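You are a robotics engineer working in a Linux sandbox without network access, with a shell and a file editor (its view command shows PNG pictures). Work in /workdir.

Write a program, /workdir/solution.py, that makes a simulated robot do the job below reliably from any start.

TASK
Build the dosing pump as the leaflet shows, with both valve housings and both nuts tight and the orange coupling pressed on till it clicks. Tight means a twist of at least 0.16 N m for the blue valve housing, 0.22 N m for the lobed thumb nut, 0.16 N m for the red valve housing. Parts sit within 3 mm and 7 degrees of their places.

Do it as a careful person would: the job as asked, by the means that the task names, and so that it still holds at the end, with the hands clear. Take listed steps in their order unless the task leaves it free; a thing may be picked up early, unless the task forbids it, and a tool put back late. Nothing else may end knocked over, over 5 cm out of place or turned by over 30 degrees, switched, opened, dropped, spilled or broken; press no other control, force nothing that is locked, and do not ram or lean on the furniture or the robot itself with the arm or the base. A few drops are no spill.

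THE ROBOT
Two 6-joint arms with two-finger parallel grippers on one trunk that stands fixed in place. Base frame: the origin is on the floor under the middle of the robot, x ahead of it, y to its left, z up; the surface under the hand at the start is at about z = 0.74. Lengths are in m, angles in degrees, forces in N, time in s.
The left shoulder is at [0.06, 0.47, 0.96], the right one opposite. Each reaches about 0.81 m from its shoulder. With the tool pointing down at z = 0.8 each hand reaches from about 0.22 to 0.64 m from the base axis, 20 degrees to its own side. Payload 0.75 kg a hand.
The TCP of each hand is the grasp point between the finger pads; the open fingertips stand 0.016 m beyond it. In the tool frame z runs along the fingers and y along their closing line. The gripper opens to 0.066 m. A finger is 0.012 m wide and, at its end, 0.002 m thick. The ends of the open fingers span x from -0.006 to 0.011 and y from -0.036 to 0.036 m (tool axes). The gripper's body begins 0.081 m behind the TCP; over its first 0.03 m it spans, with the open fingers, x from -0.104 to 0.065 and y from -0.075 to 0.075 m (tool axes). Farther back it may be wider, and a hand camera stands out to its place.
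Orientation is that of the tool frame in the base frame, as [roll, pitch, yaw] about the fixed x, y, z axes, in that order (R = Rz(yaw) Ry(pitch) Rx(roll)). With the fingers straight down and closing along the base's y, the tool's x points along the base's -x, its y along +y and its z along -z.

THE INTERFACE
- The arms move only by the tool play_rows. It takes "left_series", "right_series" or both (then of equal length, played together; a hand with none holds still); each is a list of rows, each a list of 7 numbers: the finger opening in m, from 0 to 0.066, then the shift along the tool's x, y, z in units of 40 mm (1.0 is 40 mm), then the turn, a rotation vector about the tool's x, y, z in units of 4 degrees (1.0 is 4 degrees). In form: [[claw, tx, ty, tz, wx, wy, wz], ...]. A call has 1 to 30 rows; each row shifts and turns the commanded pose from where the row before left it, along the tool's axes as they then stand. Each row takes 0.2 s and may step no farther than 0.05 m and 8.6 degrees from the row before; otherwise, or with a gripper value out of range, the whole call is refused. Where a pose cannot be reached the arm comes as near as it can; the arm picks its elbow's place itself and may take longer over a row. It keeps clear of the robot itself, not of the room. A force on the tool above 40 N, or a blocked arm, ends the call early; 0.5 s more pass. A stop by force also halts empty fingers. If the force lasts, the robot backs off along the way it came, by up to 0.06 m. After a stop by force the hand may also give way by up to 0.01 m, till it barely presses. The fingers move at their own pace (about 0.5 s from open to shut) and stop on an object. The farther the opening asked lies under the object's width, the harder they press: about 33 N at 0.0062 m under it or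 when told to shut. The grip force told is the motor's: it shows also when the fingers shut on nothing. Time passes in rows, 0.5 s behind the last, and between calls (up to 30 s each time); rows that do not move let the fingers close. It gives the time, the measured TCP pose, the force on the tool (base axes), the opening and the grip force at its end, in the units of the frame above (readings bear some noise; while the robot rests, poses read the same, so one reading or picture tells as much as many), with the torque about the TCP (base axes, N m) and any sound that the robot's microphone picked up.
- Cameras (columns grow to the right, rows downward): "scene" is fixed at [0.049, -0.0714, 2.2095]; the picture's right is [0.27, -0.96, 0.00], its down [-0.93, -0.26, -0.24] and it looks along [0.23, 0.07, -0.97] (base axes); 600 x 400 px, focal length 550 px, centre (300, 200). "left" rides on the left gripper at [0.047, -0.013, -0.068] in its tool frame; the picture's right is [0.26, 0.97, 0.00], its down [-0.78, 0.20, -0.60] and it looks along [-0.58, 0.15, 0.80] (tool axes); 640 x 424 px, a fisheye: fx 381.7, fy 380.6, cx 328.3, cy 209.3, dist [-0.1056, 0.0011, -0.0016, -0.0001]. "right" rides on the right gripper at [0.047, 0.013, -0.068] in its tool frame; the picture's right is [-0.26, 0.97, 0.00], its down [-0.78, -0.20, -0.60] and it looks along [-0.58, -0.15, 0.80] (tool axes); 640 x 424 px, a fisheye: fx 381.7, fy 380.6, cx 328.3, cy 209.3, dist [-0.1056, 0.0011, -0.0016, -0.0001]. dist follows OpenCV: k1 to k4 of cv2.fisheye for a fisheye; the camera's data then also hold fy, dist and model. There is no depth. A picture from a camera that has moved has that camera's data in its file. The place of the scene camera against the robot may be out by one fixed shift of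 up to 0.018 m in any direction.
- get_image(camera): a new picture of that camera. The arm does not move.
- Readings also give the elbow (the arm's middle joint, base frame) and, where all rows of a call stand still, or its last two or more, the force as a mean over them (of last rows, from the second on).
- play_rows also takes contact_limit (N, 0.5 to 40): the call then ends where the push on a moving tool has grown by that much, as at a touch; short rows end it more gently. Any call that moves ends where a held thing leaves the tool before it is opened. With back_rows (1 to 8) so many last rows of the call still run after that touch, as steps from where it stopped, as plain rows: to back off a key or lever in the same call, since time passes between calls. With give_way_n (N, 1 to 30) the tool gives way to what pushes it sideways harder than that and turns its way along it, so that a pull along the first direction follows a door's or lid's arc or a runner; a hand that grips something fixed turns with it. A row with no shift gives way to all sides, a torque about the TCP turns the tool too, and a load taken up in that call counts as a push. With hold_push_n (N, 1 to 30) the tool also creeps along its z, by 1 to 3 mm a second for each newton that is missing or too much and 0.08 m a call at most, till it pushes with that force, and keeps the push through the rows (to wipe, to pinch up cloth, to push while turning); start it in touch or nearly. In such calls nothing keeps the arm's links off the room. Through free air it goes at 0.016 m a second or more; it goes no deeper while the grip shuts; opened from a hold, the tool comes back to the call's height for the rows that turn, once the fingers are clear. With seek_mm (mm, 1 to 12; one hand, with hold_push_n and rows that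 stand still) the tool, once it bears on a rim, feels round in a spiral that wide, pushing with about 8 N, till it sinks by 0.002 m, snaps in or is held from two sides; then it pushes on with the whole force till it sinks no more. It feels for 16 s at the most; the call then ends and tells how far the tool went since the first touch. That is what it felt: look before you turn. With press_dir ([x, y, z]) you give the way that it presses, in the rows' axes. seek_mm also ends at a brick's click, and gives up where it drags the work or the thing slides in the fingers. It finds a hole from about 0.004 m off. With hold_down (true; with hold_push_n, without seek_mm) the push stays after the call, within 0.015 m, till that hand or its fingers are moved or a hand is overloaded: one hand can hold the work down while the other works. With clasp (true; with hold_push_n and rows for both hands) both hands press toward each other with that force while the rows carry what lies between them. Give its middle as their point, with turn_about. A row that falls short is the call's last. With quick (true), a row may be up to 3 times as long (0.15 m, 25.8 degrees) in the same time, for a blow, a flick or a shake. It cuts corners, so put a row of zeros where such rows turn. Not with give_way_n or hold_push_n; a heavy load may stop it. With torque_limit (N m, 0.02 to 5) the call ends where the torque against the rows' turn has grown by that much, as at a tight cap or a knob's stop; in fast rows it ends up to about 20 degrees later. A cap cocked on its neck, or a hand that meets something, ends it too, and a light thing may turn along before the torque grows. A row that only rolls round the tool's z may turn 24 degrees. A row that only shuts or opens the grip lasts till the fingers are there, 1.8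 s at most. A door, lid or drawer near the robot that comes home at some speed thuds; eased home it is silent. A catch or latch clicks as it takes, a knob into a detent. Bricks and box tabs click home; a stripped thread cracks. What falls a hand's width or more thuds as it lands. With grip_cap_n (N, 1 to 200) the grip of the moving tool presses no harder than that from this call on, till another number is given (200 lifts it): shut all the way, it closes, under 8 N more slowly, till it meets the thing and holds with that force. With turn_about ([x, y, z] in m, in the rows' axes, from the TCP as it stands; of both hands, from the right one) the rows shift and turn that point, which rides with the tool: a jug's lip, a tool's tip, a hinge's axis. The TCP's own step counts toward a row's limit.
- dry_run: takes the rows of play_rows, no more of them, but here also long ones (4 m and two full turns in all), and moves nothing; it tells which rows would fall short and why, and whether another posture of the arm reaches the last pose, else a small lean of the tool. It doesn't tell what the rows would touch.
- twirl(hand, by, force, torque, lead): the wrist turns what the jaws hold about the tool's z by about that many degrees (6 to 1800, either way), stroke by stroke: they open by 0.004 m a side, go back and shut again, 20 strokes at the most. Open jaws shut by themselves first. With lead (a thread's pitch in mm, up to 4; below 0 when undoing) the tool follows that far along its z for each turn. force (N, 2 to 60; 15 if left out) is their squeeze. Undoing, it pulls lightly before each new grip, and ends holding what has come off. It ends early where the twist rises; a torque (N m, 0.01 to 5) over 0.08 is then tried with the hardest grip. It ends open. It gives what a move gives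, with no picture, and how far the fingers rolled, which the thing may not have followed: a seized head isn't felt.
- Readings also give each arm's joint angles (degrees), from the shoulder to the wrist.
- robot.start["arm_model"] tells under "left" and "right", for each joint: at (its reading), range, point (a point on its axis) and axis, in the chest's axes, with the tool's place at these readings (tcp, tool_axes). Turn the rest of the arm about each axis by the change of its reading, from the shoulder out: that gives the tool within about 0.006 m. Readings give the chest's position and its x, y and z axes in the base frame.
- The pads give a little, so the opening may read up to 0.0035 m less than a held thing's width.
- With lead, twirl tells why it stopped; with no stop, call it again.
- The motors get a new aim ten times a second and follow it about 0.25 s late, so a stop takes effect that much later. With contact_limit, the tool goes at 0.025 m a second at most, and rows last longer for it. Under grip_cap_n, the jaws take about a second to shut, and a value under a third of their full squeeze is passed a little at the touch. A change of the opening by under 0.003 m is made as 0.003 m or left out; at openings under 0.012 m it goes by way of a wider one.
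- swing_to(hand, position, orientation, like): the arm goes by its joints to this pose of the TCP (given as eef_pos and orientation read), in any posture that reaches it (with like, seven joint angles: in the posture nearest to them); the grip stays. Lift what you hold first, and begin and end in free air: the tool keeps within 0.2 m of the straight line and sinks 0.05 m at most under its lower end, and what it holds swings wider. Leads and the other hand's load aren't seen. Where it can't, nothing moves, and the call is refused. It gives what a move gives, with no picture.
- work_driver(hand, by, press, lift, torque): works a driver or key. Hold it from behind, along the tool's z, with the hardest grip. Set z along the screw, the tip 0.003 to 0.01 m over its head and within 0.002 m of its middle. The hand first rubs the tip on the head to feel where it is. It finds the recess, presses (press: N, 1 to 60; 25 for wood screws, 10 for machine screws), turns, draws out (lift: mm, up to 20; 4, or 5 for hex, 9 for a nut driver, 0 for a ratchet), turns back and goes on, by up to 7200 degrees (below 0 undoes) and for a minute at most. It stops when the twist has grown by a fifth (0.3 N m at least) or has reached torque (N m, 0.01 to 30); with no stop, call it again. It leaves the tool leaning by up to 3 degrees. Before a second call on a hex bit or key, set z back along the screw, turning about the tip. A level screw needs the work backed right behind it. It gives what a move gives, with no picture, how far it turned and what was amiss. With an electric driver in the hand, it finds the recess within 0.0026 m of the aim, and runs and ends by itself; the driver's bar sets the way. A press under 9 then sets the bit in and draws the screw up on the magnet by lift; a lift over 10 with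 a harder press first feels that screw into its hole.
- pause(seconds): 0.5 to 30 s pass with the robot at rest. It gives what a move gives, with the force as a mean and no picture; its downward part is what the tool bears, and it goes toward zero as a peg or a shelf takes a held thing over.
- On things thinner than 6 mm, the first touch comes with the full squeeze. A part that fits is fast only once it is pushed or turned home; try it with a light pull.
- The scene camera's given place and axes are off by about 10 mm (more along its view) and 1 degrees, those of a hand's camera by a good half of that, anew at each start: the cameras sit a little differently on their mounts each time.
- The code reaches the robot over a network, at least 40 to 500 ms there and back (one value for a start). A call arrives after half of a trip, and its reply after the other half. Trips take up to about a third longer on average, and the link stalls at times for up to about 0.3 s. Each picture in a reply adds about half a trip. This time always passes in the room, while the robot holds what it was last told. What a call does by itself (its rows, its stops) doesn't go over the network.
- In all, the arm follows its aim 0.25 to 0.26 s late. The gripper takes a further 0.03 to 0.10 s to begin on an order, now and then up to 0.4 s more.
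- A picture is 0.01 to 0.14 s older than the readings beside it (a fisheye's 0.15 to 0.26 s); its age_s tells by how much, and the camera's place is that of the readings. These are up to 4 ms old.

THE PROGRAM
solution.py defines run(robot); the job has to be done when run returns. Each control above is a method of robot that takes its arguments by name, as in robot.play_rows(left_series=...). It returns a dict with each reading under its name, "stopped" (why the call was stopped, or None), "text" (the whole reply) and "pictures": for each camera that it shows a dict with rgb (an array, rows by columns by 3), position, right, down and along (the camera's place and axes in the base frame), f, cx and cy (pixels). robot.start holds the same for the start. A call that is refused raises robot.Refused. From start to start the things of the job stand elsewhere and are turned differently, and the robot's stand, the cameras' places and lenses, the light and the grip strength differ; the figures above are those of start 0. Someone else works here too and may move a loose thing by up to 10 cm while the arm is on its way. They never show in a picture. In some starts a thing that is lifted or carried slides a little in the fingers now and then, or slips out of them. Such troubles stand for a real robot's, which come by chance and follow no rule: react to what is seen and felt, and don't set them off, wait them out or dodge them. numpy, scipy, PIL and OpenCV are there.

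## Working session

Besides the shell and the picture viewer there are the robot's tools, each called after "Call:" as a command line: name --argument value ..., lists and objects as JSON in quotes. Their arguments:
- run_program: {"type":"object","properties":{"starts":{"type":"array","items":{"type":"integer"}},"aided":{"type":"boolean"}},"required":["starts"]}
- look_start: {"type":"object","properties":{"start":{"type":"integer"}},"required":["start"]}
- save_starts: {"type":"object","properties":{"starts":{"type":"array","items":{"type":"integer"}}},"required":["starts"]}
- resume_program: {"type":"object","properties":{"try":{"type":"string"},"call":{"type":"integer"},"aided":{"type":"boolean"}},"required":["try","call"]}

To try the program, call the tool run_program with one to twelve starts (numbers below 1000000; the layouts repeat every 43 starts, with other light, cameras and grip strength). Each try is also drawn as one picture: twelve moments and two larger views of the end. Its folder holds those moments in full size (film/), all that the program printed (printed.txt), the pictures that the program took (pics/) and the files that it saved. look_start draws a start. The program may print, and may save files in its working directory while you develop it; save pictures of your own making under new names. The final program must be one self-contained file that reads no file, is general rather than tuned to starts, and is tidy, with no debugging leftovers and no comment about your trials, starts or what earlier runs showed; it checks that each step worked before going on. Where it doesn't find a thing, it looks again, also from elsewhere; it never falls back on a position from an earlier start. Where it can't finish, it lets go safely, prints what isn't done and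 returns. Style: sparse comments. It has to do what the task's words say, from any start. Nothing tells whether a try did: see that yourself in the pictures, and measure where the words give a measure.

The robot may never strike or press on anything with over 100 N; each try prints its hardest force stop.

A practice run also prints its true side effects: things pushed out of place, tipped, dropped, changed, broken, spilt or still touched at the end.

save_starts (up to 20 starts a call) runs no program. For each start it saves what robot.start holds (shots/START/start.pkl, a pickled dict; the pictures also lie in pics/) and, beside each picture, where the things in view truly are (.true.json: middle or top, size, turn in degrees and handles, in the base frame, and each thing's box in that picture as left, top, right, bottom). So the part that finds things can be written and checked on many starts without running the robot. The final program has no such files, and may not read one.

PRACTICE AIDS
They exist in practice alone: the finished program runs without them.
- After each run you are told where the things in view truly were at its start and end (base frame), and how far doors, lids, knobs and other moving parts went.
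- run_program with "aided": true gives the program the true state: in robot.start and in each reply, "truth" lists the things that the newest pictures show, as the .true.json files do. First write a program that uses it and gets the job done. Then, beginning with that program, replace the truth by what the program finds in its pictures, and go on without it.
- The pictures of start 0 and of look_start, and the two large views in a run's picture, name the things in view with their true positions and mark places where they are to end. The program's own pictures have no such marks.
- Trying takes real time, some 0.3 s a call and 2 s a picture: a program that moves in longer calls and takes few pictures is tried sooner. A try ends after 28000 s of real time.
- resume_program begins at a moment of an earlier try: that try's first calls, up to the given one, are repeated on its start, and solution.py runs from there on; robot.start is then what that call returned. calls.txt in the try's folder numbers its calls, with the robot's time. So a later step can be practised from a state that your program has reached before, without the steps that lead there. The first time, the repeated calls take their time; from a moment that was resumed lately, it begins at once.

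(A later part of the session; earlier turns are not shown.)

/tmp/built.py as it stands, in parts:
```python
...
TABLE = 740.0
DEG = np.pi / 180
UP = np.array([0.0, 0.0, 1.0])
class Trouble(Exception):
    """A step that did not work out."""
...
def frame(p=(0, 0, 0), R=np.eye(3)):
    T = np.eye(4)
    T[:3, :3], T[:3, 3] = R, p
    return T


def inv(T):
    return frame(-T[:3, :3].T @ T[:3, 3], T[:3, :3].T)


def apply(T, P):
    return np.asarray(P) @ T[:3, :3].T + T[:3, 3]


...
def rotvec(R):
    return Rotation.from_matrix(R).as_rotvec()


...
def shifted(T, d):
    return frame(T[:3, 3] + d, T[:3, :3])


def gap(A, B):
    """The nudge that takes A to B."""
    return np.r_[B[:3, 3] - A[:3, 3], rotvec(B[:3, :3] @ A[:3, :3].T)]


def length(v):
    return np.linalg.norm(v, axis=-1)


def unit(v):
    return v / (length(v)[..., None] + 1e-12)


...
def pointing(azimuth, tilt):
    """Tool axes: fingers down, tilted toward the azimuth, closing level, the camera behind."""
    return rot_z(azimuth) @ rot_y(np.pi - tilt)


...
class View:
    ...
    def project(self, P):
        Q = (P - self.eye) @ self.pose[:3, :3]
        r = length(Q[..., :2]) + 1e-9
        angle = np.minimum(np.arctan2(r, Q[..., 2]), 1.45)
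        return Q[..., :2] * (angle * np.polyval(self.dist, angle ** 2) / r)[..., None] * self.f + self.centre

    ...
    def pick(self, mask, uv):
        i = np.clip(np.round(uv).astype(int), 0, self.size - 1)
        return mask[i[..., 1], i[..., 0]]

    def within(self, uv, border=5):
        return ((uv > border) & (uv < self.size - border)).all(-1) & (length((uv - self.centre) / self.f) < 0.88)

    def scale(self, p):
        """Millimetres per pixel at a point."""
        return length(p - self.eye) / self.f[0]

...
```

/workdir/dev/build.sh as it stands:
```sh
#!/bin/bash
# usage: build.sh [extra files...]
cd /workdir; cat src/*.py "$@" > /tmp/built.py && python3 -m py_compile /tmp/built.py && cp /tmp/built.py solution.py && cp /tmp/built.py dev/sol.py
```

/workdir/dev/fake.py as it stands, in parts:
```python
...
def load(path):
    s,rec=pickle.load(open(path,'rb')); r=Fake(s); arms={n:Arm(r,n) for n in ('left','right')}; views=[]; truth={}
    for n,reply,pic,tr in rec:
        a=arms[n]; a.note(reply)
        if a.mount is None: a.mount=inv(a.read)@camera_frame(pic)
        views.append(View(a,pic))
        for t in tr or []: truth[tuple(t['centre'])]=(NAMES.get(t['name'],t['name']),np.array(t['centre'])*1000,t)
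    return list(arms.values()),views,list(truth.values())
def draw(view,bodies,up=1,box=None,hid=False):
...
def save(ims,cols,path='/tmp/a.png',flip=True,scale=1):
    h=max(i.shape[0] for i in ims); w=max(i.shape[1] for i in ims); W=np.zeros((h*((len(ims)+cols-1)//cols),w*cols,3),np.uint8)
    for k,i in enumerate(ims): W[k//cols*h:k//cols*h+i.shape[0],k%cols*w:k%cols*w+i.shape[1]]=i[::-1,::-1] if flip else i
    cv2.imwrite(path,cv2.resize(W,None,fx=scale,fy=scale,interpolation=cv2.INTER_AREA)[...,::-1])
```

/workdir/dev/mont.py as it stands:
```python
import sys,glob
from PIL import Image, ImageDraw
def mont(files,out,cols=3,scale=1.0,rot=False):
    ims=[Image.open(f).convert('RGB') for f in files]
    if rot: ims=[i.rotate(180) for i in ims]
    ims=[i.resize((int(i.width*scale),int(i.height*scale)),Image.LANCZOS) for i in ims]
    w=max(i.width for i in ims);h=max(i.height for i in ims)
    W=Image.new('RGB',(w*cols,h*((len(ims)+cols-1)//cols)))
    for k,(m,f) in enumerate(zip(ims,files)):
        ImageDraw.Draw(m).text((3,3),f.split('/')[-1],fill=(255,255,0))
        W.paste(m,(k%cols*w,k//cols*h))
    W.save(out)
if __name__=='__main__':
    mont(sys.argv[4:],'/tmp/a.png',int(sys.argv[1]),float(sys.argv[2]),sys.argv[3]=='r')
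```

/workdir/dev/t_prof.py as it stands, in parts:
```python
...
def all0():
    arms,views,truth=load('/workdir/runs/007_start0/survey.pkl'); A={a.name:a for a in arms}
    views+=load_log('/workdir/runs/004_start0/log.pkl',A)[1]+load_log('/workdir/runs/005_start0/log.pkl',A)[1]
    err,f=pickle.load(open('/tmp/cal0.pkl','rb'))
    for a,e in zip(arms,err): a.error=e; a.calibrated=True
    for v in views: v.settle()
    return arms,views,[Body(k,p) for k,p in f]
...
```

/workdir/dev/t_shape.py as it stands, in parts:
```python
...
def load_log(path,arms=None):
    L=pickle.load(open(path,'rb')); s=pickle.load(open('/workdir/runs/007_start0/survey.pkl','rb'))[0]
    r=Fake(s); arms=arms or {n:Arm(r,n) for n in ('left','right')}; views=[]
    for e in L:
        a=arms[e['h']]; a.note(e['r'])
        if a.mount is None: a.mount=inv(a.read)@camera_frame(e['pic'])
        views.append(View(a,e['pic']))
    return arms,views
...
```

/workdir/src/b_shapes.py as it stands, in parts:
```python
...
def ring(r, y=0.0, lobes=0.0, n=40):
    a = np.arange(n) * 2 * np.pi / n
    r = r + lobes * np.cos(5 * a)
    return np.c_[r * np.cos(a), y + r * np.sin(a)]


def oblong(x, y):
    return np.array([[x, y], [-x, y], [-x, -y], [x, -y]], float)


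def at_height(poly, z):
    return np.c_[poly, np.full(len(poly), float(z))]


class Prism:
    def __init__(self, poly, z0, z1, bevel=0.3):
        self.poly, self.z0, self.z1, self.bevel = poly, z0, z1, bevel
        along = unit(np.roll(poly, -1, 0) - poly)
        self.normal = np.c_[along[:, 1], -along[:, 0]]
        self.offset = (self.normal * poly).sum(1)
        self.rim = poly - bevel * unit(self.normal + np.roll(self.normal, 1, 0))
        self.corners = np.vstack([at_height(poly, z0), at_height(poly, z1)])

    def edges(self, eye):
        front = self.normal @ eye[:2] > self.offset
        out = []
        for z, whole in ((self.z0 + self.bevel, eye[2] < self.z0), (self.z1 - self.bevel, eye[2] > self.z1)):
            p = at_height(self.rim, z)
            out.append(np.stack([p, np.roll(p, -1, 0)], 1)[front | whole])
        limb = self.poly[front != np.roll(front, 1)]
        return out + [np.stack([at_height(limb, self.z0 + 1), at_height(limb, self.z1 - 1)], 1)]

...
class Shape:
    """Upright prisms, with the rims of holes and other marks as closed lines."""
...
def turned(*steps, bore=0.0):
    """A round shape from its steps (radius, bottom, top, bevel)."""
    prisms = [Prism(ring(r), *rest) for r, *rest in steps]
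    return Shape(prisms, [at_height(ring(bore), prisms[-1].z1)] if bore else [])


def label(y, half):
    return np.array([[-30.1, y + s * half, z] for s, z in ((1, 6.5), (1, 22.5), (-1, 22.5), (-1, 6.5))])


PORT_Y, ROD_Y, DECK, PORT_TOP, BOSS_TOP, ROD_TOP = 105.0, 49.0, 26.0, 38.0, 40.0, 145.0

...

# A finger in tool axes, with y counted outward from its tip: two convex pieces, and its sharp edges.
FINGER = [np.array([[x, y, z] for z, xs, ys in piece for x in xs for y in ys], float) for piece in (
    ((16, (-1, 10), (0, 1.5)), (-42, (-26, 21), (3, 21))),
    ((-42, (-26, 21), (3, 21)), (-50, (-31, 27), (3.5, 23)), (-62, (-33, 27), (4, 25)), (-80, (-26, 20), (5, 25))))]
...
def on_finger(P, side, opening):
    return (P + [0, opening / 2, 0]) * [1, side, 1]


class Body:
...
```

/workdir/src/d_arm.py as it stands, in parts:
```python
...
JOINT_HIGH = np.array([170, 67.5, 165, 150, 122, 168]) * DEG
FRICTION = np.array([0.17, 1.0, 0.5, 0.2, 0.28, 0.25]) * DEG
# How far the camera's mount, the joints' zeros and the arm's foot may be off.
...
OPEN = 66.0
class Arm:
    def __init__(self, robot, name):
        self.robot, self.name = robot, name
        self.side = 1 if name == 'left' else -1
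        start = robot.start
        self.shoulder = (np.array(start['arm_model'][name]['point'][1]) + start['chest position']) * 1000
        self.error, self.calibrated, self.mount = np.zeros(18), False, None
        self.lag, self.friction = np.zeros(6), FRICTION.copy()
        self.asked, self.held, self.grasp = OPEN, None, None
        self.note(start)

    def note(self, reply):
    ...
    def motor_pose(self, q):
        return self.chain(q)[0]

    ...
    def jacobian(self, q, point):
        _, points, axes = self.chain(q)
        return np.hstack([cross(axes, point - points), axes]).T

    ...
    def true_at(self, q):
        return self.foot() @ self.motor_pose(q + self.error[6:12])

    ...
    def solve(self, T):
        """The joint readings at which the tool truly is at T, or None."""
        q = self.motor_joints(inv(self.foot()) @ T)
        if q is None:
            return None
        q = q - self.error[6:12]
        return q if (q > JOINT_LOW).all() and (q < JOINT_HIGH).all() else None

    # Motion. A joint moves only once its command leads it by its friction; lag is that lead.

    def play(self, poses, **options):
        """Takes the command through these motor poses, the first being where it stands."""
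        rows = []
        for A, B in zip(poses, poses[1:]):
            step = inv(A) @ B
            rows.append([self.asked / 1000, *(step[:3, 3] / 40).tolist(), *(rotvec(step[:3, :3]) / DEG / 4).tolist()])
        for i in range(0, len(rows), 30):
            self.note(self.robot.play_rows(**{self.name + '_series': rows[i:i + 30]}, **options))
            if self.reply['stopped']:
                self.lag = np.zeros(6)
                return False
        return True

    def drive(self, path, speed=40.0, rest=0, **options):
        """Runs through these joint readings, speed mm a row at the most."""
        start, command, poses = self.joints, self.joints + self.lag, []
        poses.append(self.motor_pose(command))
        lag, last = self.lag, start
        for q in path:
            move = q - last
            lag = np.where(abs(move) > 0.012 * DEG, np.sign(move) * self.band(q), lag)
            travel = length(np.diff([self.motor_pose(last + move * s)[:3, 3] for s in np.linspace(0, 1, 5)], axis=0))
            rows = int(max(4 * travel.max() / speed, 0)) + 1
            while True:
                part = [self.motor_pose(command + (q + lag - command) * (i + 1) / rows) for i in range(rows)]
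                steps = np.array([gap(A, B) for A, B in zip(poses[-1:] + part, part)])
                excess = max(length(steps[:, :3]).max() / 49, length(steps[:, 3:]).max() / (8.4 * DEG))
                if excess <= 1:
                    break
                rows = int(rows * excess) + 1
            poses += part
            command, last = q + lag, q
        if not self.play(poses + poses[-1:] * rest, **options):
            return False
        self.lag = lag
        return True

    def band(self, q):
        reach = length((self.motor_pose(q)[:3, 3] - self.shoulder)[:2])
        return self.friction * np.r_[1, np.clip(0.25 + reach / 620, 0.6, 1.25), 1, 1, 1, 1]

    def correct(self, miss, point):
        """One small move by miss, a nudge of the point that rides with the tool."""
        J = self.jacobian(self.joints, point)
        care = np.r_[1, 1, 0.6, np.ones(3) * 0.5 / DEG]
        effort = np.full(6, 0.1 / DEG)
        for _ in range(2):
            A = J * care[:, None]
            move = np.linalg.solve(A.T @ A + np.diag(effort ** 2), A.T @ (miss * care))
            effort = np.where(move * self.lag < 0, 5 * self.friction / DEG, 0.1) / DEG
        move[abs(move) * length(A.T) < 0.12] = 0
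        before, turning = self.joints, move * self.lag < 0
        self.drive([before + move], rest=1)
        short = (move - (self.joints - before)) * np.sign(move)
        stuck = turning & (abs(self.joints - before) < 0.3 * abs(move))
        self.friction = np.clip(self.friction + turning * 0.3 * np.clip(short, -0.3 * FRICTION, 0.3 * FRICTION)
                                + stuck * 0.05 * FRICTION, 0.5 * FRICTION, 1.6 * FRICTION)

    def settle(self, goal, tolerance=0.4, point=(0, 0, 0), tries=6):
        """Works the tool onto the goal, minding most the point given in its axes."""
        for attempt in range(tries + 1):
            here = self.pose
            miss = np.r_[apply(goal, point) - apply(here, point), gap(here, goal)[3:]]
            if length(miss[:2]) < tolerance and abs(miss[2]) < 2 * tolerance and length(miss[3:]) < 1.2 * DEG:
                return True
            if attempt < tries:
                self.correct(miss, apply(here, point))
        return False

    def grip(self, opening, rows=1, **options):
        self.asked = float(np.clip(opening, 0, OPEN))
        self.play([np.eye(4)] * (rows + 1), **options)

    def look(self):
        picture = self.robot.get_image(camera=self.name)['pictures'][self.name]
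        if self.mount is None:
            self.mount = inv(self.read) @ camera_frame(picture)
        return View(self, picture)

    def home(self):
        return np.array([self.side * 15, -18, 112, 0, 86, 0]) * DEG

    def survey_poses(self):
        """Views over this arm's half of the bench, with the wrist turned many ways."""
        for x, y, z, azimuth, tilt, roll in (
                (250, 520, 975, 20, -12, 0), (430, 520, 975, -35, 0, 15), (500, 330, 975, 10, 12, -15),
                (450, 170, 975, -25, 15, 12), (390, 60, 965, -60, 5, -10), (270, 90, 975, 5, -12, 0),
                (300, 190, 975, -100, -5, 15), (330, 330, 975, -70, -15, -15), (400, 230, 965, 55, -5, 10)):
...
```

View /tmp/a.png

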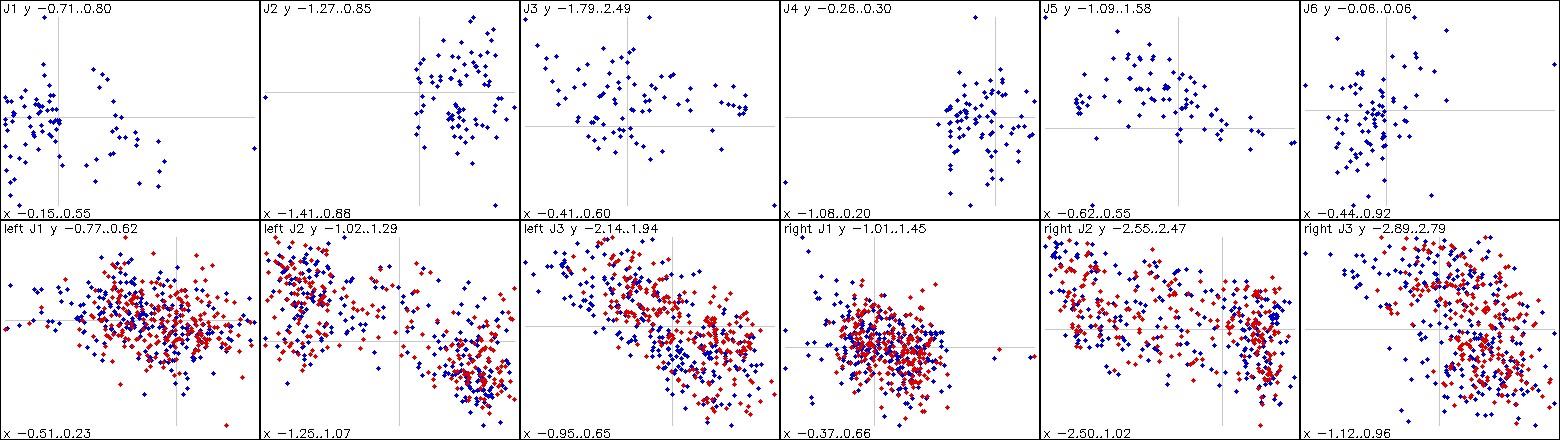

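```bash
cd /workdir && python3 - <<'E'
p='/workdir/src/d_arm.py'; s=open(p).read()
i=s.index('    # Motion. A joint'); j=s.index('    def look(self):')
s=s[:i]+'''    # Motion. A joint moves only once its command leads it by its friction; lag is that lead.

    def band(self, q):
        reach = length((self.motor_pose(q)[:3, 3] - self.shoulder)[:2])
        return FRICTION * np.r_[1, np.clip(0.25 + reach / 620, 0.6, 1.25), 1, 1, 1, 1]

    def rows(self, poses, **options):
        rows = []
        for A, B in zip(poses, poses[1:]):
            step = inv(A) @ B
            rows.append([self.asked / 1000, *(step[:3, 3] / 40).tolist(), *(rotvec(step[:3, :3]) / DEG / 4).tolist()])
        for i in range(0, len(rows), 30):
            if self.note(self.robot.play_rows(**{self.name + '_series': rows[i:i + 30]}, **options))['stopped']:
                return False
        return True

    def command(self, aims, speed=40.0, rest=0, **options):
        """Takes the command through these joint angles, speed mm a row at the most."""
        last = self.joints + self.lag
        poses = [self.motor_pose(last)]
        for aim in aims:
            count = 1
            while True:
                part = [self.motor_pose(q) for q in np.linspace(last, aim, count + 1)]
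                steps = np.array([gap(A, B) for A, B in zip(part, part[1:])])
                excess = max(length(steps[:, :3]).max() / speed, length(steps[:, 3:]).max() / (8.4 * DEG))
                if excess <= 1:
                    break
                count = int(count * excess) + 1
            poses += part[1:]
            last = aim
        done = self.rows(poses + poses[-1:] * rest, **options)
        self.lag = (last - self.joints) * done
        return done

    def drive(self, path, **options):
        """Runs through these joint readings in free air."""
        aims, lag, last = [], self.lag, self.joints
        for q in path:
            lag = np.where(abs(q - last) > 0.1 * DEG, np.sign(q - last) * self.band(q), lag)
            aims.append(q + lag)
            last = q
        return self.command(aims, **options)

    def step(self, miss, point, sink=0.0, **options):
        """One small move: down by sink with the whole arm, and by miss mostly with the wrist."""
        J = self.jacobian(self.joints, point)
        care = np.r_[1, 1, 0.5, np.ones(3) * 0.5 / DEG]
        effort = np.array([0.7, 4, 3, 0.2, 0.2, 0.1]) / DEG / (1 + abs(sink))
        A = J * care[:, None]
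        move = np.linalg.solve(A.T @ A + np.diag(effort ** 2), A.T @ (miss * care))
        fall = np.linalg.solve(A.T @ A + np.eye(6) * (0.03 / DEG) ** 2, A[2] * care[2] * -sink)
        slack = np.where(fall * self.lag < 0, -self.lag * np.minimum(abs(fall) / (0.1 * DEG), 1), 0)
        return self.command([self.joints + self.lag + move + fall + slack], speed=12, **options)

    def approach(self, goal, point=(0, 0, 0), within=0.5, tries=14):
        """Comes down onto the goal in shrinking steps, minding most the point given in the tool's axes."""
        for attempt in range(tries + 1):
            here = self.pose
            miss = np.r_[apply(goal, point) - apply(here, point), gap(here, goal)[3:]]
            aside, above = length(miss[:2]), -miss[2]
            self.trace.append(np.r_[miss[:3], miss[3:] / DEG].round(1))
            if aside < within * (1 + attempt / tries) and -2 < above < 0.7 and length(miss[3:]) < 2 * DEG:
                return True
            sink = min(0.55 * above + 0.3, 25) if above > 0.7 else 0.0 if above > -2 else above
            if aside > 1.5 * within:
                sink = min(sink, max(above - 3, 0) * 0.6)
            if attempt == tries or not self.step(0.75 * miss * [1, 1, 0, 1, 1, 1], apply(here, point), sink):
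                return False

    def feel(self, rows=1, **options):
        """Rows that stand still, for the robot's own pressing and seeking."""
        done = self.rows([np.eye(4)] * (rows + 1), **options)
        return done

    def grip(self, opening, rows=1, **options):
        self.asked = float(np.clip(opening, 0, OPEN))
        before = self.joints
        self.rows([np.eye(4)] * (rows + 1), **options)
        self.lag = self.lag + before - self.joints

'''+s[j:]
s=s.replace("self.lag, self.friction = np.zeros(6), FRICTION.copy()","self.lag, self.trace = np.zeros(6), []")
s=s.replace("FRICTION = np.array([0.17, 1.0, 0.5, 0.2, 0.28, 0.25]) * DEG","FRICTION = np.array([0.12, 1.0, 0.4, 0.1, 0.2, 0.15]) * DEG")
open(p,'w').write(s)

p='/workdir/src/b_shapes.py'; s=open(p).read()
i=s.index('PORT_Y, ROD_Y'); j=s.index('# A finger in tool')
s=s[:i]+'''PORT_Y, ROD_Y, DECK, PORT_TOP, BOSS_TOP, ROD_TOP = 105.0, 49.0, 26.0, 39.5, 41.0, 148.0

SHAPES = {
    'base': Shape([Prism(oblong(30, 129), 3, DECK), Prism(ring(17), DECK, BOSS_TOP, 1)]
                  + [Prism(ring(15.5, s * PORT_Y), DECK, PORT_TOP, 0.8) for s in (1, -1)]
                  + [Prism(ring(4, s * ROD_Y, n=16), DECK, ROD_TOP, 1) for s in (1, -1)],
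                  [at_height(ring(5.3), BOSS_TOP), label(PORT_Y, 18), label(-PORT_Y, 18)]),
    'seat': turned((12, 0, 16), (9, 16, 20)),
    'ball': Shape([Prism(ring(5), 0, 16), Prism(ring(7.7), 4, 12)], ball=7.7),
    'cage': turned((12, 0, 23), bore=4.2),
    'blue': turned((20.7, 0, 50, 1.4)),
    'red': turned((20.7, 0, 50, 1.4), (4.5, 50, 68)),
    'seal': turned((22.5, 0, 8, 0.8), bore=17.3),
    'barrel': turned((21.3, 0, 74), bore=17.5),
    'piston': turned((16.5, 0, 18), (6, 18, 119), (4.5, 119, 131)),
    'gland': turned((16.5, 0, 7), (21.5, 7, 13), (11.5, 13, 34), bore=6.2),
    'yoke': Shape([Prism(oblong(21, 64), 0, 10)],
                  [at_height(ring(r, y), 10) for r, y in ((12.3, 0), (4.6, ROD_Y), (4.6, -ROD_Y))]),
    'spacer': turned((10, 0, 11), bore=4.4),
    'nut': Shape([Prism(ring(8), 0, 11), Prism(ring(15.5, lobes=1.5), 11, 24, 1)]),
    'sleeve': turned((11, 0, 22), bore=6.5),
    'coupling': turned((11, 0, 27, 0.8)),
}

'''+s[j:]
s=s.replace("self.rim = poly - bevel * unit(self.normal + np.roll(self.normal, 1, 0))","self.outward = unit(self.normal + np.roll(self.normal, 1, 0))")
s=s.replace('''        for z, whole in ((self.z0 + self.bevel, eye[2] < self.z0), (self.z1 - self.bevel, eye[2] > self.z1)):
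            p = at_height(self.rim, z)
''','''        for z, bevel, whole in ((self.z0 + 0.3, 0.3, eye[2] < self.z0), (self.z1 - self.bevel, self.bevel, eye[2] > self.z1)):
            p = at_height(self.poly - bevel * self.outward, z)
''')
open(p,'w').write(s)
E
cat > src/f_room.py <<'E'
# ---------------------------------------------------------------- room for the hand

CELL, CORNER, CELLS = 2.0, np.array([60.0, -780.0]), (430, 780)
MARGINS = (1, 3, 5, 8, 12, 18)


def block(xs, ys, zs, step=6.0):
    grid = np.meshgrid(*[np.linspace(a, b, int((b - a) / step) + 2) for a, b in (xs, ys, zs)])
    P = np.stack(grid, -1).reshape(-1, 3)
    return P[((P == P.min(0)) | (P == P.max(0))).any(1)]


HAND_POINTS = np.vstack([block((-37, 30), (-75, 75), (-111, -81)), block((-104, -37), (-20, 20), (-111, -86)),
                         block((30, 65), (-25, 25), (-105, -70)), block((-42, 42), (-45, 45), (-220, -111), 9)])
FINGER_POINTS = np.vstack([(piece[:4] + (piece[4:8] - piece[:4]) * t).T @ [(1 - a) * (1 - b), (1 - a) * b, a * (1 - b), a * b]
                           for piece in (FINGER[0], FINGER[1][[0, 1, 2, 3, 8, 9, 10, 11]], FINGER[1][8:])
                           for t in np.linspace(0, 1, 13)
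                           for a in np.linspace(0, 1, 7) for b in np.linspace(0, 1, 3)])


def hand_points(opening):
    return np.vstack([HAND_POINTS, on_finger(FINGER_POINTS, 1, opening), on_finger(FINGER_POINTS, -1, opening)])


def cell(P):
    i = ((P[..., :2] - CORNER) / CELL + 0.5).astype(int)
    return np.clip(i[..., 0], 0, CELLS[0] - 1), np.clip(i[..., 1], 0, CELLS[1] - 1)


def disc(radius):
    return cv2.getStructuringElement(cv2.MORPH_ELLIPSE, (2 * int(round(radius / CELL)) + 1,) * 2)


def stamp(heights, body):
    for prism in body.shape.prisms:
        P = apply(body.pose, prism.corners)
        mask = np.zeros(CELLS, np.uint8)
        cv2.fillConvexPoly(mask, cv2.convexHull(np.int32((P[:, :2] - CORNER)[:, ::-1] / CELL * 8)), 1, shift=3)
        heights[mask > 0] = np.maximum(heights[mask > 0], P[:, 2].max())


def bare_mat(views):
    P = np.dstack([*(np.mgrid[:CELLS[0], :CELLS[1]] * CELL + CORNER[:, None, None]), np.full(CELLS, TABLE)])
    seen, bare = np.zeros(CELLS), np.zeros(CELLS)
    for view in views:
        uv = view.project(P)
        clear = view.within(uv) & ~view.pick(view.hidden, uv)
        seen += clear
        bare += clear & view.pick(view.colour['mat'], uv)
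    return (bare > 0) & (bare >= 0.2 * seen)


def clutter(mat, bodies):
    """Heights for what covers the mat besides the parts: low for small things, a steep wall for large ones."""
    parts = np.zeros(CELLS, np.float32)
    for body in bodies:
        stamp(parts, body)
    on_bench = np.maximum.accumulate(cv2.morphologyEx(np.uint8(mat), cv2.MORPH_OPEN, disc(8)), 0) > 0
    covered = np.uint8(on_bench & ~mat & (cv2.dilate(parts, disc(8)) == 0))
    wall = cv2.distanceTransform(cv2.morphologyEx(covered, cv2.MORPH_OPEN, disc(30)), cv2.DIST_L2, 5) * CELL
    return np.float32(TABLE + np.minimum(4 * wall, 260) + 6 * cv2.morphologyEx(covered, cv2.MORPH_OPEN, disc(4)))


class Room:
    """A height map of all that stands on the bench, widened by each of the margins."""

    def __init__(self, ground, bodies):
        heights = ground.copy()
        for body in bodies:
            stamp(heights, body)
        self.maps = [cv2.dilate(heights, disc(margin)) for margin in MARGINS]

    def clearance(self, T, points):
        """The widest margin that the hand keeps; close to the fingertips less is asked for underneath."""
        P = apply(T, points)
        at, leeway = cell(P), 0.25 * (16 - points[:, 2])
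        kept = 0
        for margin, heights in zip(MARGINS, self.maps):
            if (P[:, 2] - heights[at] < np.minimum(margin, leeway)).any():
                break
            kept = margin
        return kept

    def passable(self, arm, path, points):
        for a, b in zip(path, path[1:]):
            for q in np.linspace(a, b, int(abs(b - a).max() / (1.5 * DEG)) + 2):
                P = apply(arm.true_at(q), points)
                if (P[:, 2] < self.maps[-2][cell(P)] + 14).any():
                    return False
        return True

    def rising(self, arm, T, points):
        """Joint readings straight above T, step by step, as long as they can be reached."""
        out = []
        for h in range(20, 260, 20):
            q = arm.solve(shifted(T, h * UP))
            if q is None:
                break
            out.append(q)
        return out

    def route(self, arm, goal, points):
        """Joint readings that lead up, across and down onto the goal."""
        end = arm.solve(goal)
        if end is None:
            raise Trouble('a place is out of reach')
        up, down = ([q] + self.rising(arm, T, points) for q, T in ((arm.joints, arm.pose), (end, goal)))
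        home, choices = arm.home(), []
        for i in range(len(up)):
            for j in range(len(down)):
                if self.passable(arm, [up[i]] * 2, points) and self.passable(arm, [down[j]] * 2, points):
                    choices.append((i, j))
        for pull in (0, 0.25, 0.5, 1):
            for i, j in sorted(choices, key=lambda c: sum(c) + 0.1 * abs(c[0] - c[1]))[::2]:
                drawn = [q + pull * (home - q) * [0, 1, 1, 0, 0, 0] for q in (up[i], down[j])] if pull else []
                if self.passable(arm, [up[i], *drawn, down[j]], points):
                    return up[1:i + 1][::-2][::-1] + drawn + down[j:0:-2] + [end]
        raise Trouble('no free way for the hand')


E
cat > dev/exp3.py <<'E'
import pickle
def run(robot):
    arms=[Arm(robot,n) for n in ('left','right')]
    err,f=pickle.load(open('/tmp/cal0.pkl','rb')); bodies=[Body(k,p) for k,p in f]
    for a,e in zip(arms,err): a.error=e; a.calibrated=True; a.drive([a.home()])
    ground=pickle.load(open('/tmp/ground0.pkl','rb')); room=Room(ground,bodies); log=open('log.txt','w'); rec=[]
    B=[b for b in bodies if b.kind=='base'][0]
    T=[(k,apply(b.pose,min(b.shape.height/2,30)*UP)) for k,b in {b.kind:b for b in bodies}.items() if k not in('base','yoke','ball')]
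    T+=[(n,apply(B.pose,p)) for n,p in (('portL',(0,105,35)),('portR',(0,-105,35)),('boss',(0,0,35)),('rodL',(0,49,140)),('rodR',(0,-49,140)))]
    T+=[('ptop',apply(b.pose,(0,0,120))) for b in bodies if b.kind=='piston']
    pts=hand_points(66)
    for a in arms:
        for name,p in T:
            if (p[1]>-20)!=(a.side>0): continue
            for tilts in ((45,38,30),(0,10))[:1+name.startswith('port')]:
                best=None
                for tilt in tilts:
                    for az in range(-180,180,15):
                        for d in (20,35,55):
                            R=pointing(az*DEG,tilt*DEG); dirn=R@unit(np.array([-47,0,80.])); G=frame(p-R@[0,0,12]-d*dirn,R)
                            if a.solve(G) is None or a.solve(shifted(G,30*UP)) is None or abs(a.solve(G)[3])>1.5: continue
                            c=room.clearance(shifted(G,-5*UP),pts)
                            if c>=8:
                                sc=c*0.5+tilt*(1 if tilts[0] else -1)-d*0.4-abs(a.solve(G)[3])*5
                                if best is None or sc>best[0]: best=(sc,G,tilt,az,d)
                if best is None: print(name,'none',file=log); continue
                try: a.drive(room.route(a,shifted(best[1],20*UP),pts))
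                except Trouble as e: print(name,e,file=log); continue
                a.trace=[]; ok=a.approach(best[1]); print(name,best[2:],ok,len(a.trace),*[t[:3] for t in a.trace],a.trace[-1][3:],file=log,flush=True)
                im=robot.get_image(camera=a.name); rec.append(dict(h=a.name,r={k:v for k,v in a.reply.items() if k!='pictures'},pic=im['pictures'][a.name],name=name))
        a.drive(room.route(a,a.true_at(a.home()),pts))
    pickle.dump(rec,open('log.pkl','wb'))
E
dev/build.sh dev/exp3.py && cd dev && python3 - <<'E'
from t_prof import *
arms,views,found=all0()
t=time.time(); mat=bare_mat(views[:18]); g=clutter(mat,found); pickle.dump(g,open('/tmp/ground0.pkl','wb')); t1=time.time()
room=Room(g,found); t2=time.time(); pts=hand_points(66); a=arms[0]; a.note(a.robot.start)
r=room.route(a,frame((560,100,790),pointing(-0.7,0.4)),pts); print(np.array(r)/DEG,len(pts),t1-t,t2-t1,time.time()-t2)
im=np.dstack([np.clip((room.maps[0]-TABLE)**0.5*16,0,255),mat*90,mat*0]).astype(np.uint8); save([im],1,scale=1.3)
E
```

```text
[[-35.95  51.46  63.62  -1.24  42.69   8.09]] 4138 0.6583549976348877 0.015235185623168945 0.050170183181762695
```

View /tmp/a.png

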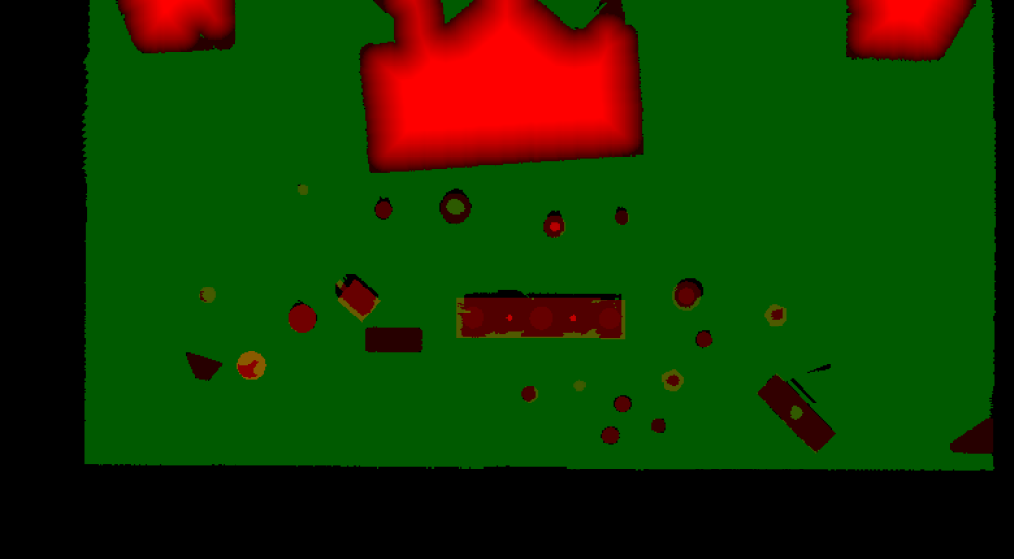

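Call:
run_program --starts '[0]' --aided true

```text
start 0: the program ran to its end; ended at 1131 s after 618 calls; force stops 1, the hardest at 48 N; side effects: none; picture: runs/011_start0/film.png
truly, at the start (base frame, m): valve seat middle [0.314, -0.034, 0.75], turned -112.0 degrees; ball cage middle [0.251, -0.158, 0.751], turned 132.0 degrees; brass spacer middle [0.586, -0.173, 0.745], turned 118.0 degrees; valve seat middle [0.463, 0.46, 0.75], turned 104.0 degrees; valve ball middle [0.328, -0.109, 0.748], turned 100.0 degrees; ball cage middle [0.594, 0.192, 0.751], turned -46.0 degrees; brass spacer middle [0.267, -0.231, 0.745], turned -31.0 degrees; barrel seal middle [0.598, 0.082, 0.744], turned -136.0 degrees; pump barrel middle [0.355, 0.393, 0.777], turned -92.0 degrees; pump piston middle [0.57, -0.07, 0.805], turned 78.0 degrees; rod gland middle [0.466, -0.273, 0.757], turned 128.0 degrees; pump yoke middle [0.287, -0.443, 0.745], turned 44.0 degrees; stroke sleeve middle [0.399, -0.301, 0.751], turned 3.0 degrees; blue valve housing middle [0.427, 0.316, 0.765], turned 36.0 degrees; lobed thumb nut middle [0.438, -0.411, 0.752], turned 111.0 degrees; red valve housing middle [0.463, 0.238, 0.761], turned 49.0 degrees
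truly, at the end (base frame, m): valve seat middle [0.314, -0.034, 0.75], turned -112.0 degrees; ball cage middle [0.251, -0.158, 0.751], turned 132.0 degrees; brass spacer middle [0.586, -0.173, 0.745], turned 118.0 degrees; valve seat middle [0.463, 0.46, 0.75], turned 104.0 degrees; valve ball middle [0.328, -0.109, 0.748], turned 100.0 degrees; ball cage middle [0.594, 0.192, 0.751], turned -46.0 degrees; brass spacer middle [0.267, -0.231, 0.745], turned -31.0 degrees; barrel seal middle [0.598, 0.082, 0.744], turned -136.0 degrees; pump barrel middle [0.355, 0.393, 0.777], turned -92.0 degrees; pump piston middle [0.57, -0.07, 0.805], turned 78.0 degrees; rod gland middle [0.457, -0.299, 0.757], turned 145.0 degrees; pump yoke middle [0.287, -0.443, 0.745], turned 44.0 degrees; stroke sleeve middle [0.399, -0.301, 0.751], turned 3.0 degrees; blue valve housing middle [0.427, 0.316, 0.765], turned 36.0 degrees; lobed thumb nut middle [0.438, -0.411, 0.752], turned 111.0 degrees; red valve housing middle [0.463, 0.238, 0.761], turned 49.0 degrees
```

```bash
cd /workdir; cut -c1-260 runs/011_start0/log.txt; cd dev; cat > t_side.py <<'E'
from t_prof import *
arms,views,found=all0(); A={a.name:a for a in arms}
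L=pickle.load(open('../runs/011_start0/log.pkl','rb')); V=load_log('../runs/011_start0/log.pkl',A)[1]
B=[b for b in found if b.kind=='base'][0]
T={k:apply(b.pose,min(b.shape.height/2,30)*UP) for k,b in {b.kind:b for b in found}.items()}
T.update({n:apply(B.pose,p) for n,p in (('portL',(0,105,35)),('portR',(0,-105,35)),('boss',(0,0,35)),('rodL',(0,49,140)),('rodR',(0,-49,140)))})
T['ptop']=[apply(b.pose,(0,0,120)) for b in found if b.kind=='piston'][0]
ims=[]
for e,v in zip(L,V):
    c=v.project(T[e['name']]); h=int((36 if e['name'] in('blue','red','barrel') else 26)/v.scale(T[e['name']])); box=[int(max(c[0]-h,0)),int(max(c[1]-h,0)),int(c[0]+h),int(c[1]+h)]
    ims.append(draw(v,found if len(sys.argv)>1 else [],up=160/h,box=box))
save(ims,5)
E
python3 t_side.py
```

```text
blue (45, -165, 20) True 12 [  3.2   2.  -16.3] [ 0.2  2.6 -8. ] [ 0.1  1.9 -5. ] [-0.7  1.5 -3.6] [-0.7  1.  -2.9] [-0.8 -0.1 -2.4] [-0.8 -0.2 -2.3] [-0.6 -0.3 -2.2] [-0.6 -0.4 -2. ] [-0.6 -0.7 -1. ] [ 0.6 -0.8  1.2] [ 0.5 -0.5  0.7] [-0.1 -0.7  0.2]
red (45, -135, 20) True 8 [  1.    0.9 -15.9] [-2.4  2.  -8.3] [-2.6  2.  -4.7] [-2.1  1.7 -2.3] [-1.2  0.9 -2.2] [ 0.1 -0.1 -2.4] [ 0.8 -0.1 -1. ] [ 0.1 -0.1 -0.6] [-0.2 -0.7  0.9]
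barrel (45, -150, 20) True 9 [  1.7   3.7 -18.3] [ 1.6  3.  -8.8] [ 1.   1.2 -4.5] [ 0.   0.7 -3.5] [-1.1 -0.5 -1.1] [-1.2 -0.6 -0.9] [-1.1 -1.  -0.7] [-0.6 -0.8 -0.3] [-0.5 -0.4 -0.3] [-0.5 -0.2 -0.2]
seal (38, -30, 35) False 15 [  4.   -1.2 -10.8] [ 3.6 -1.6 -1.7] [ 2.4  0.3 -2.2] [ 1.2  1.3 -2.7] [ 0.9  1.3 -2.4] [-0.5  0.1 -2.2] [-0.8  0.6 -2.6] [-0.9 -1.1 -1.5] [-1.1 -1.1 -1.5] [-0.2 -1.2 -0.7] [-0.1 -1.3 -0.6] [-0.6 -0.2 -1.1] [-0.2  1.4 -1.5] [-0.3  1
portL (45, -135, 20) True 8 [  2.   1. -12.] [ 1.1  1.1 -7.6] [-0.1  1.2 -4.5] [-1.4  0.2 -3.2] [-1.2 -0.4 -2.1] [-1.2 -0.4 -2.1] [-0.7 -1.  -0.6] [-0.2 -0.5 -0.4] [-0.3 -0.3  0.4]
portL (0, -135, 20) True 9 [  1.7  -0.6 -13.3] [ 1.3  0.1 -5.8] [ 1.   0.4 -5.4] [ 1.4 -0.2 -3. ] [ 0.9  0.6 -2. ] [ 0.8  0.2 -0.2] [-1.   0.4  0.9] [ 0.4 -0.8  1.2] [-0.6  0.1  1.4] [-0.2 -0.3  0.1]
rodL (45, -60, 20) True 7 [  2.3  -1.  -14.2] [ 1.7  0.5 -6.2] [ 0.2 -0.3 -3.8] [-0.3  1.1 -1.8] [ 0.1  1.4 -1.6] [ 0.2  1.8 -1.4] [ 0.7 -0.2  0.4] [-0.4 -0.3  0.6]
cage (45, -90, 20) False 15 [ -5.7   3.  -21.4] [ -4.9   2.8 -20.2] [ -4.8   3.  -19.1] [ -4.8   2.8 -19.1] [ -4.8   2.6 -19.1] [ -4.8   2.3 -18.9] [ -4.8   2.1 -18.7] [ -4.8   2.  -18.7] [ -4.8   1.8 -18.6] [ -4.8   1.9 -18.6] [ -4.8   1.9 -18.6] [ -4.8   1.8
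spacer (38, 165, 35) False 15 [ -85.5   -3.2 -136.2] [  13.7   69.4 -117.7] [  2.1  42.6 -98.8] [  4.6  26.7 -81.7] [  9.2  20.5 -56.6] [ 11.4  15.8 -29.2] [14.  12.2 -9.4] [-33.7 -27.7   0.6] [-13.5 -18.4  -7.8] [-34.6 -34.1  -8.8] [-51.5 -46.3 -14.3] [-94.5 
seat (45, -45, 20) False 15 [ -59.2  269.2 -221.6] [-103.8  314.8 -146.9] [ -95.4  332.9 -126.7] [ -95.3  332.8 -126.9] [ -95.4  332.7 -127.1] [ -94.6  331.3 -128.7] [ -93.4  327.2 -129.5] [ -92.8  318.8 -132.5] [ -95.4  315.3 -133.9] [ -96.8  314.3 -134.9] [ 
sleeve (45, -45, 20) False 11 [-134.3  -39.3  -12.9] [-41.6  -6.  -10.8] [-20.8   2.4  -5.6] [-10.2   2.7  -3. ] [-7.6  2.6 -2.7] [-6.6  2.6 -2.3] [-5.6  2.7 -2.6] [-5.2  2.9 -2.4] [-5.4  3.5 -2.4] [-5.2  3.6 -2. ] [-5.3  3.8 -1.5] [20.8 -9.8 20.9]
nut (45, -150, 20) True 6 [  0.6  -0.1 -19.3] [-0.2  0.1 -7.2] [ 0.8  0.1 -2.2] [ 0.4  0.4 -2. ] [ 0.4  0.1 -0.9] [ 0.1 -0.1  0.1] [ 0.1  0.1 -0. ]
coupling (45, -30, 20) False 15 [ -3.    0.8 -23.5] [ -3.5  -0.4 -22.1] [ -3.6  -0.6 -22.1] [ -3.6  -0.8 -22. ] [ -3.6  -0.9 -21.9] [ -3.5  -1.2 -22. ] [ -3.5  -1.3 -21.9] [ -3.5  -1.4 -21.9] [ -3.5  -1.5 -21.8] [ -3.5  -1.6 -21.7] [ -3.5  -1.7 -21.6] [ -3.5  
piston (45, 90, 20) False 15 [ 290.    70.8 -163.9] [ 774.6  156.3 -175.6] [ 988.6  -14.8 -316.5] [ 968.6  -80.3 -291.1] [ 997.   252.2 -272.2] [1180.9  165.2 -327.2] [1214.9  199.4 -259.7] [1221.6  177.8  -83.2] [1161.7  327.9 -197.3] [1124.9  429.  -154.7] [
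gland (45, 150, 20) False 15 [1127.2  227.6 -238.8] [ 993.6  -30.1 -270.5] [ 989.9   33.4 -464.3] [ 889.9   60.8 -561.2] [ 712.7   -5.8 -435.2] [ 797.2 -116.7 -464.8] [ 624.9   81.2 -353.7] [ 919.  -145.9  -12.1] [ 947.1 -235.9 -158.3] [ 950.1 -275.3 -164.6] [
portR (45, 135, 20) False 15 [1073.6   48.8 -156.5] [898.1  -2.6 -27.8] [ 9.006e+02  5.000e-01 -1.810e+01] [884.9 -11.  -10.5] [ 809.3   -3.8 -111.2] [ 693.9  147.5 -226.4] [ 896.9  -41.1 -287.9] [1039.2 -134.8  -87.2] [ 895.1  -77.6 -331.2] [ 904.9 -101.4 -39
portR (0, 45, 35) False 15 [ 598.    11.6 -320. ] [ 597.4    7.  -314.5] [ 377.2  145.6 -251.2] [ 414.8   -2.7 -289.5] [ 403.4  161.6 -478.5] [ 3.727e+02  1.000e-01 -4.333e+02] [ 476.8   76.  -299.5] [ 513.6    5.9 -320.8] [ 377.6   38.7 -640.8] [ 548.3    2.8
boss (45, 0, 35) False 15 [ 556.7   92.4 -508. ] [ 528.7  109.7 -455.8] [ 526.8  112.3 -452.3] [ 526.8  112.7 -453. ] [ 527.8  115.7 -463.7] [ 527.9  115.8 -464. ] [ 528.2  115.8 -464.7] [ 528.4  115.6 -463.4] [ 528.4  115.6 -462.9] [ 528.3  115.3 -459.5] [ 52
rodR (45, 150, 20) False 8 [ 574.3 -112.9 -282.7] [ 571.6 -196.1 -264.4] [ 573.8 -192.6 -263. ] [ 576.  -189.8 -264.6] [ 577.8 -184.5 -274.8] [ 578.9 -182.4 -277.7] [ 582.3 -172.4 -276.9] [ 598.3 -134.5 -304.4] [ 81.5 -28.7  38. ]
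ptop (45, 60, 20) False 15 [ 197.2 -255.1 -240.9] [ 197.4 -255.1 -241.2] [ 181.6 -260.7 -214.5] [ 220.2 -195.4 -219.8] [ 202.6 -239.8 -110.6] [ 205.6 -245.3 -139.3] [ 205.8 -245.5 -139.6] [ 207.5 -246.8 -139.8] [ 207.4 -247.6 -143.1] [ 207.4 -247.7 -143.6] [ 2Traceback (most recent call last):
  File "/workdir/dev/t_side.py", line 11, in <module>
    ims.append(draw(v,found if len(sys.argv)>1 else [],up=160/h,box=box))
               ~~~~^^^^^^^^^^^^^^^^^^^^^^^^^^^^^^^^^^^^^^^^^^^^^^^^^^^^^
  File "/workdir/dev/fake.py", line 20, in draw
    im=cv2.resize(im,None,fx=up,fy=up,interpolation=cv2.INTER_CUBIC)
cv2.error: OpenCV(4.12.0) /io/opencv/modules/imgproc/src/resize.cpp:4208: error: (-215:Assertion failed) !ssize.empty() in function 'resize'
```

View /tmp/a.png

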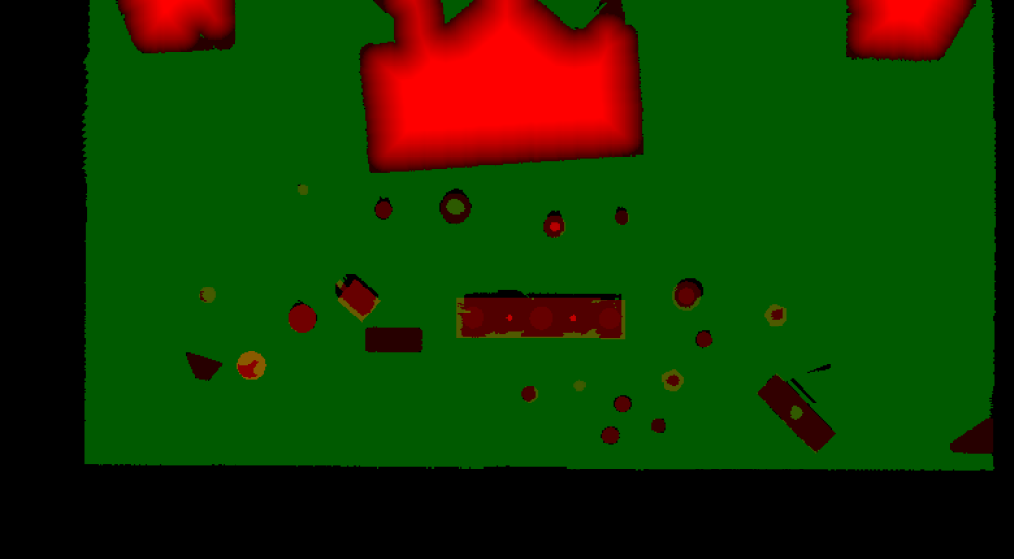

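```bash
cd /workdir/dev; python3 - <<'E'
from fake import *
L=pickle.load(open('../runs/011_start0/log.pkl','rb'))
for e in L[:16]:
    r=e['r']; h=e['h']; print(e['name'],r[h+'_joint angles'],r[h+'_eef_pos'],r['stopped'],[l[:260] for l in r['text'].split('\n') if not l.startswith(('left_','right_','t:','chest','truth','left joints','right joints'))])
s=pickle.load(open('/workdir/runs/007_start0/survey.pkl','rb'))[0]
print(s['arm_model']['right']['range'])
E
grep -v "play_rows$" ../runs/011_start0/calls.txt | grep -v get_image | head
```

```text
blue [11.9, 57.8, 0.0, 62.7, 18.2, 101.8, -159.3] [0.4531, 0.325, 0.7781] None []
red [13.0, 56.2, 0.0, 66.4, 35.7, 87.5, -137.0] [0.477, 0.2538, 0.7745] None []
barrel [-0.9, 40.8, 0.0, 97.2, 19.5, 84.1, -163.0] [0.3775, 0.4087, 0.7847] None []
seal [38.1, 49.6, 0.0, 78.5, -20.2, 15.9, 22.2] [0.5613, 0.101, 0.7645] None []
portL [31.3, 63.8, 0.0, 47.5, 42.5, 85.0, -116.9] [0.4496, 0.0752, 0.7867] None []
portL [47.4, 52.7, 0.0, 55.4, -1.0, 72.9, -90.4] [0.4392, 0.0629, 0.8014] None []
rodL [48.9, 26.4, 0.0, 97.7, 31.9, 15.1, -43.1] [0.4146, 0.0222, 0.8898] None []
cage [67.6, 51.5, 0.0, 74.0, -13.6, 96.2, 161.3] [0.2504, -0.1307, 0.7811] None ["right hand out of reach, approached as far as the arm can: row 1 (row 1: the arm would meet the robot's body; short by 0.01 m and 1.0 degrees)"]
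spacer [28.3, 35.0, 0.0, 98.7, 26.7, 68.1, -150.8] [0.3523, -0.2178, 0.7932] None []
seat [18.6, 44.6, 0.0, 70.8, 13.7, 122.0, -175.3] [0.3865, -0.318, 0.9] None ['right hand out of reach, approached as far as the arm can: row 1 (row 1: joint 6 at its end (1 is at the shoulder); short by 0.008 m and 8.0 degrees)']
sleeve [50.3, 50.2, 0.0, 91.6, -39.5, 85.3, 129.2] [0.377, -0.2864, 0.7625] stopped in row 1 (right hand): the arm was blocked (hand on something outside); the commanded pose is now the measured one ['the right forearm leant on something, up to 5 N', 'stops so far: 2, the hardest at 48 N', 'stopped in row 1 (right hand): the arm was blocked (hand on something outside); the commanded pose is now the measured one']
nut [14.9, 57.9, 0.0, 64.6, -8.9, 100.5, 167.3] [0.4581, -0.3955, 0.7637] None ['stops so far: 2, the hardest at 48 N']
coupling [75.7, 34.0, 0.0, 111.0, -48.5, 61.4, 141.5] [0.2735, -0.164, 0.7851] None ["right hand out of reach, approached as far as the arm can: row 1 (row 1: the arm would meet the robot's body; short by 0.012 m and 0.0 degrees)", 'stops so far: 2, the hardest at 48 N']
piston [175.3, 63.6, 0.0, 6.2, 41.1, 71.1, 121.1] [-0.6343, -0.537, 1.0317] None ['right hand out of reach, approached as far as the arm can: row 1 (row 1: joint 1, 3 at its end (1 is at the shoulder); short by 0.005 m and 1.0 degrees)', 'stops so far: 2, the hardest at 48 N']
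gland [135.0, 45.2, 0.0, 87.4, 40.3, 49.8, 163.3] [-0.3572, -0.1926, 0.7529] None ["right hand out of reach, approached as far as the arm can: row 1 (row 1: the arm would meet the robot's body; short by 0.012 m and 0.0 degrees)", 'stops so far: 2, the hardest at 48 N']
portR [152.4, 9.2, 0.0, 27.0, 32.0, 102.1, 68.8] [-0.3364, -0.3799, 1.357] None ['stops so far: 2, the hardest at 48 N']
[[-175.0, 175.0], [-104.0, 70.0], [0.0, 0.0], [2.0, 178.0], [-175.0, 175.0], [-105.0, 126.0], [-175.0, 175.0]]
```

```bash
cd /workdir; ls runs/011_start0/film; python3 dev/mont.py 2 1.0 n $(ls runs/011_start0/film/* | sed -n '2p;5p;13p;14p')
```

```text
00_0s.png
01_33s.png
02_74s.png
03_126s.png
04_178s.png
05_259s.png
06_367s.png
07_514s.png
08_675s.png
09_836s.png
10_978s.png
11_1131s.png
```

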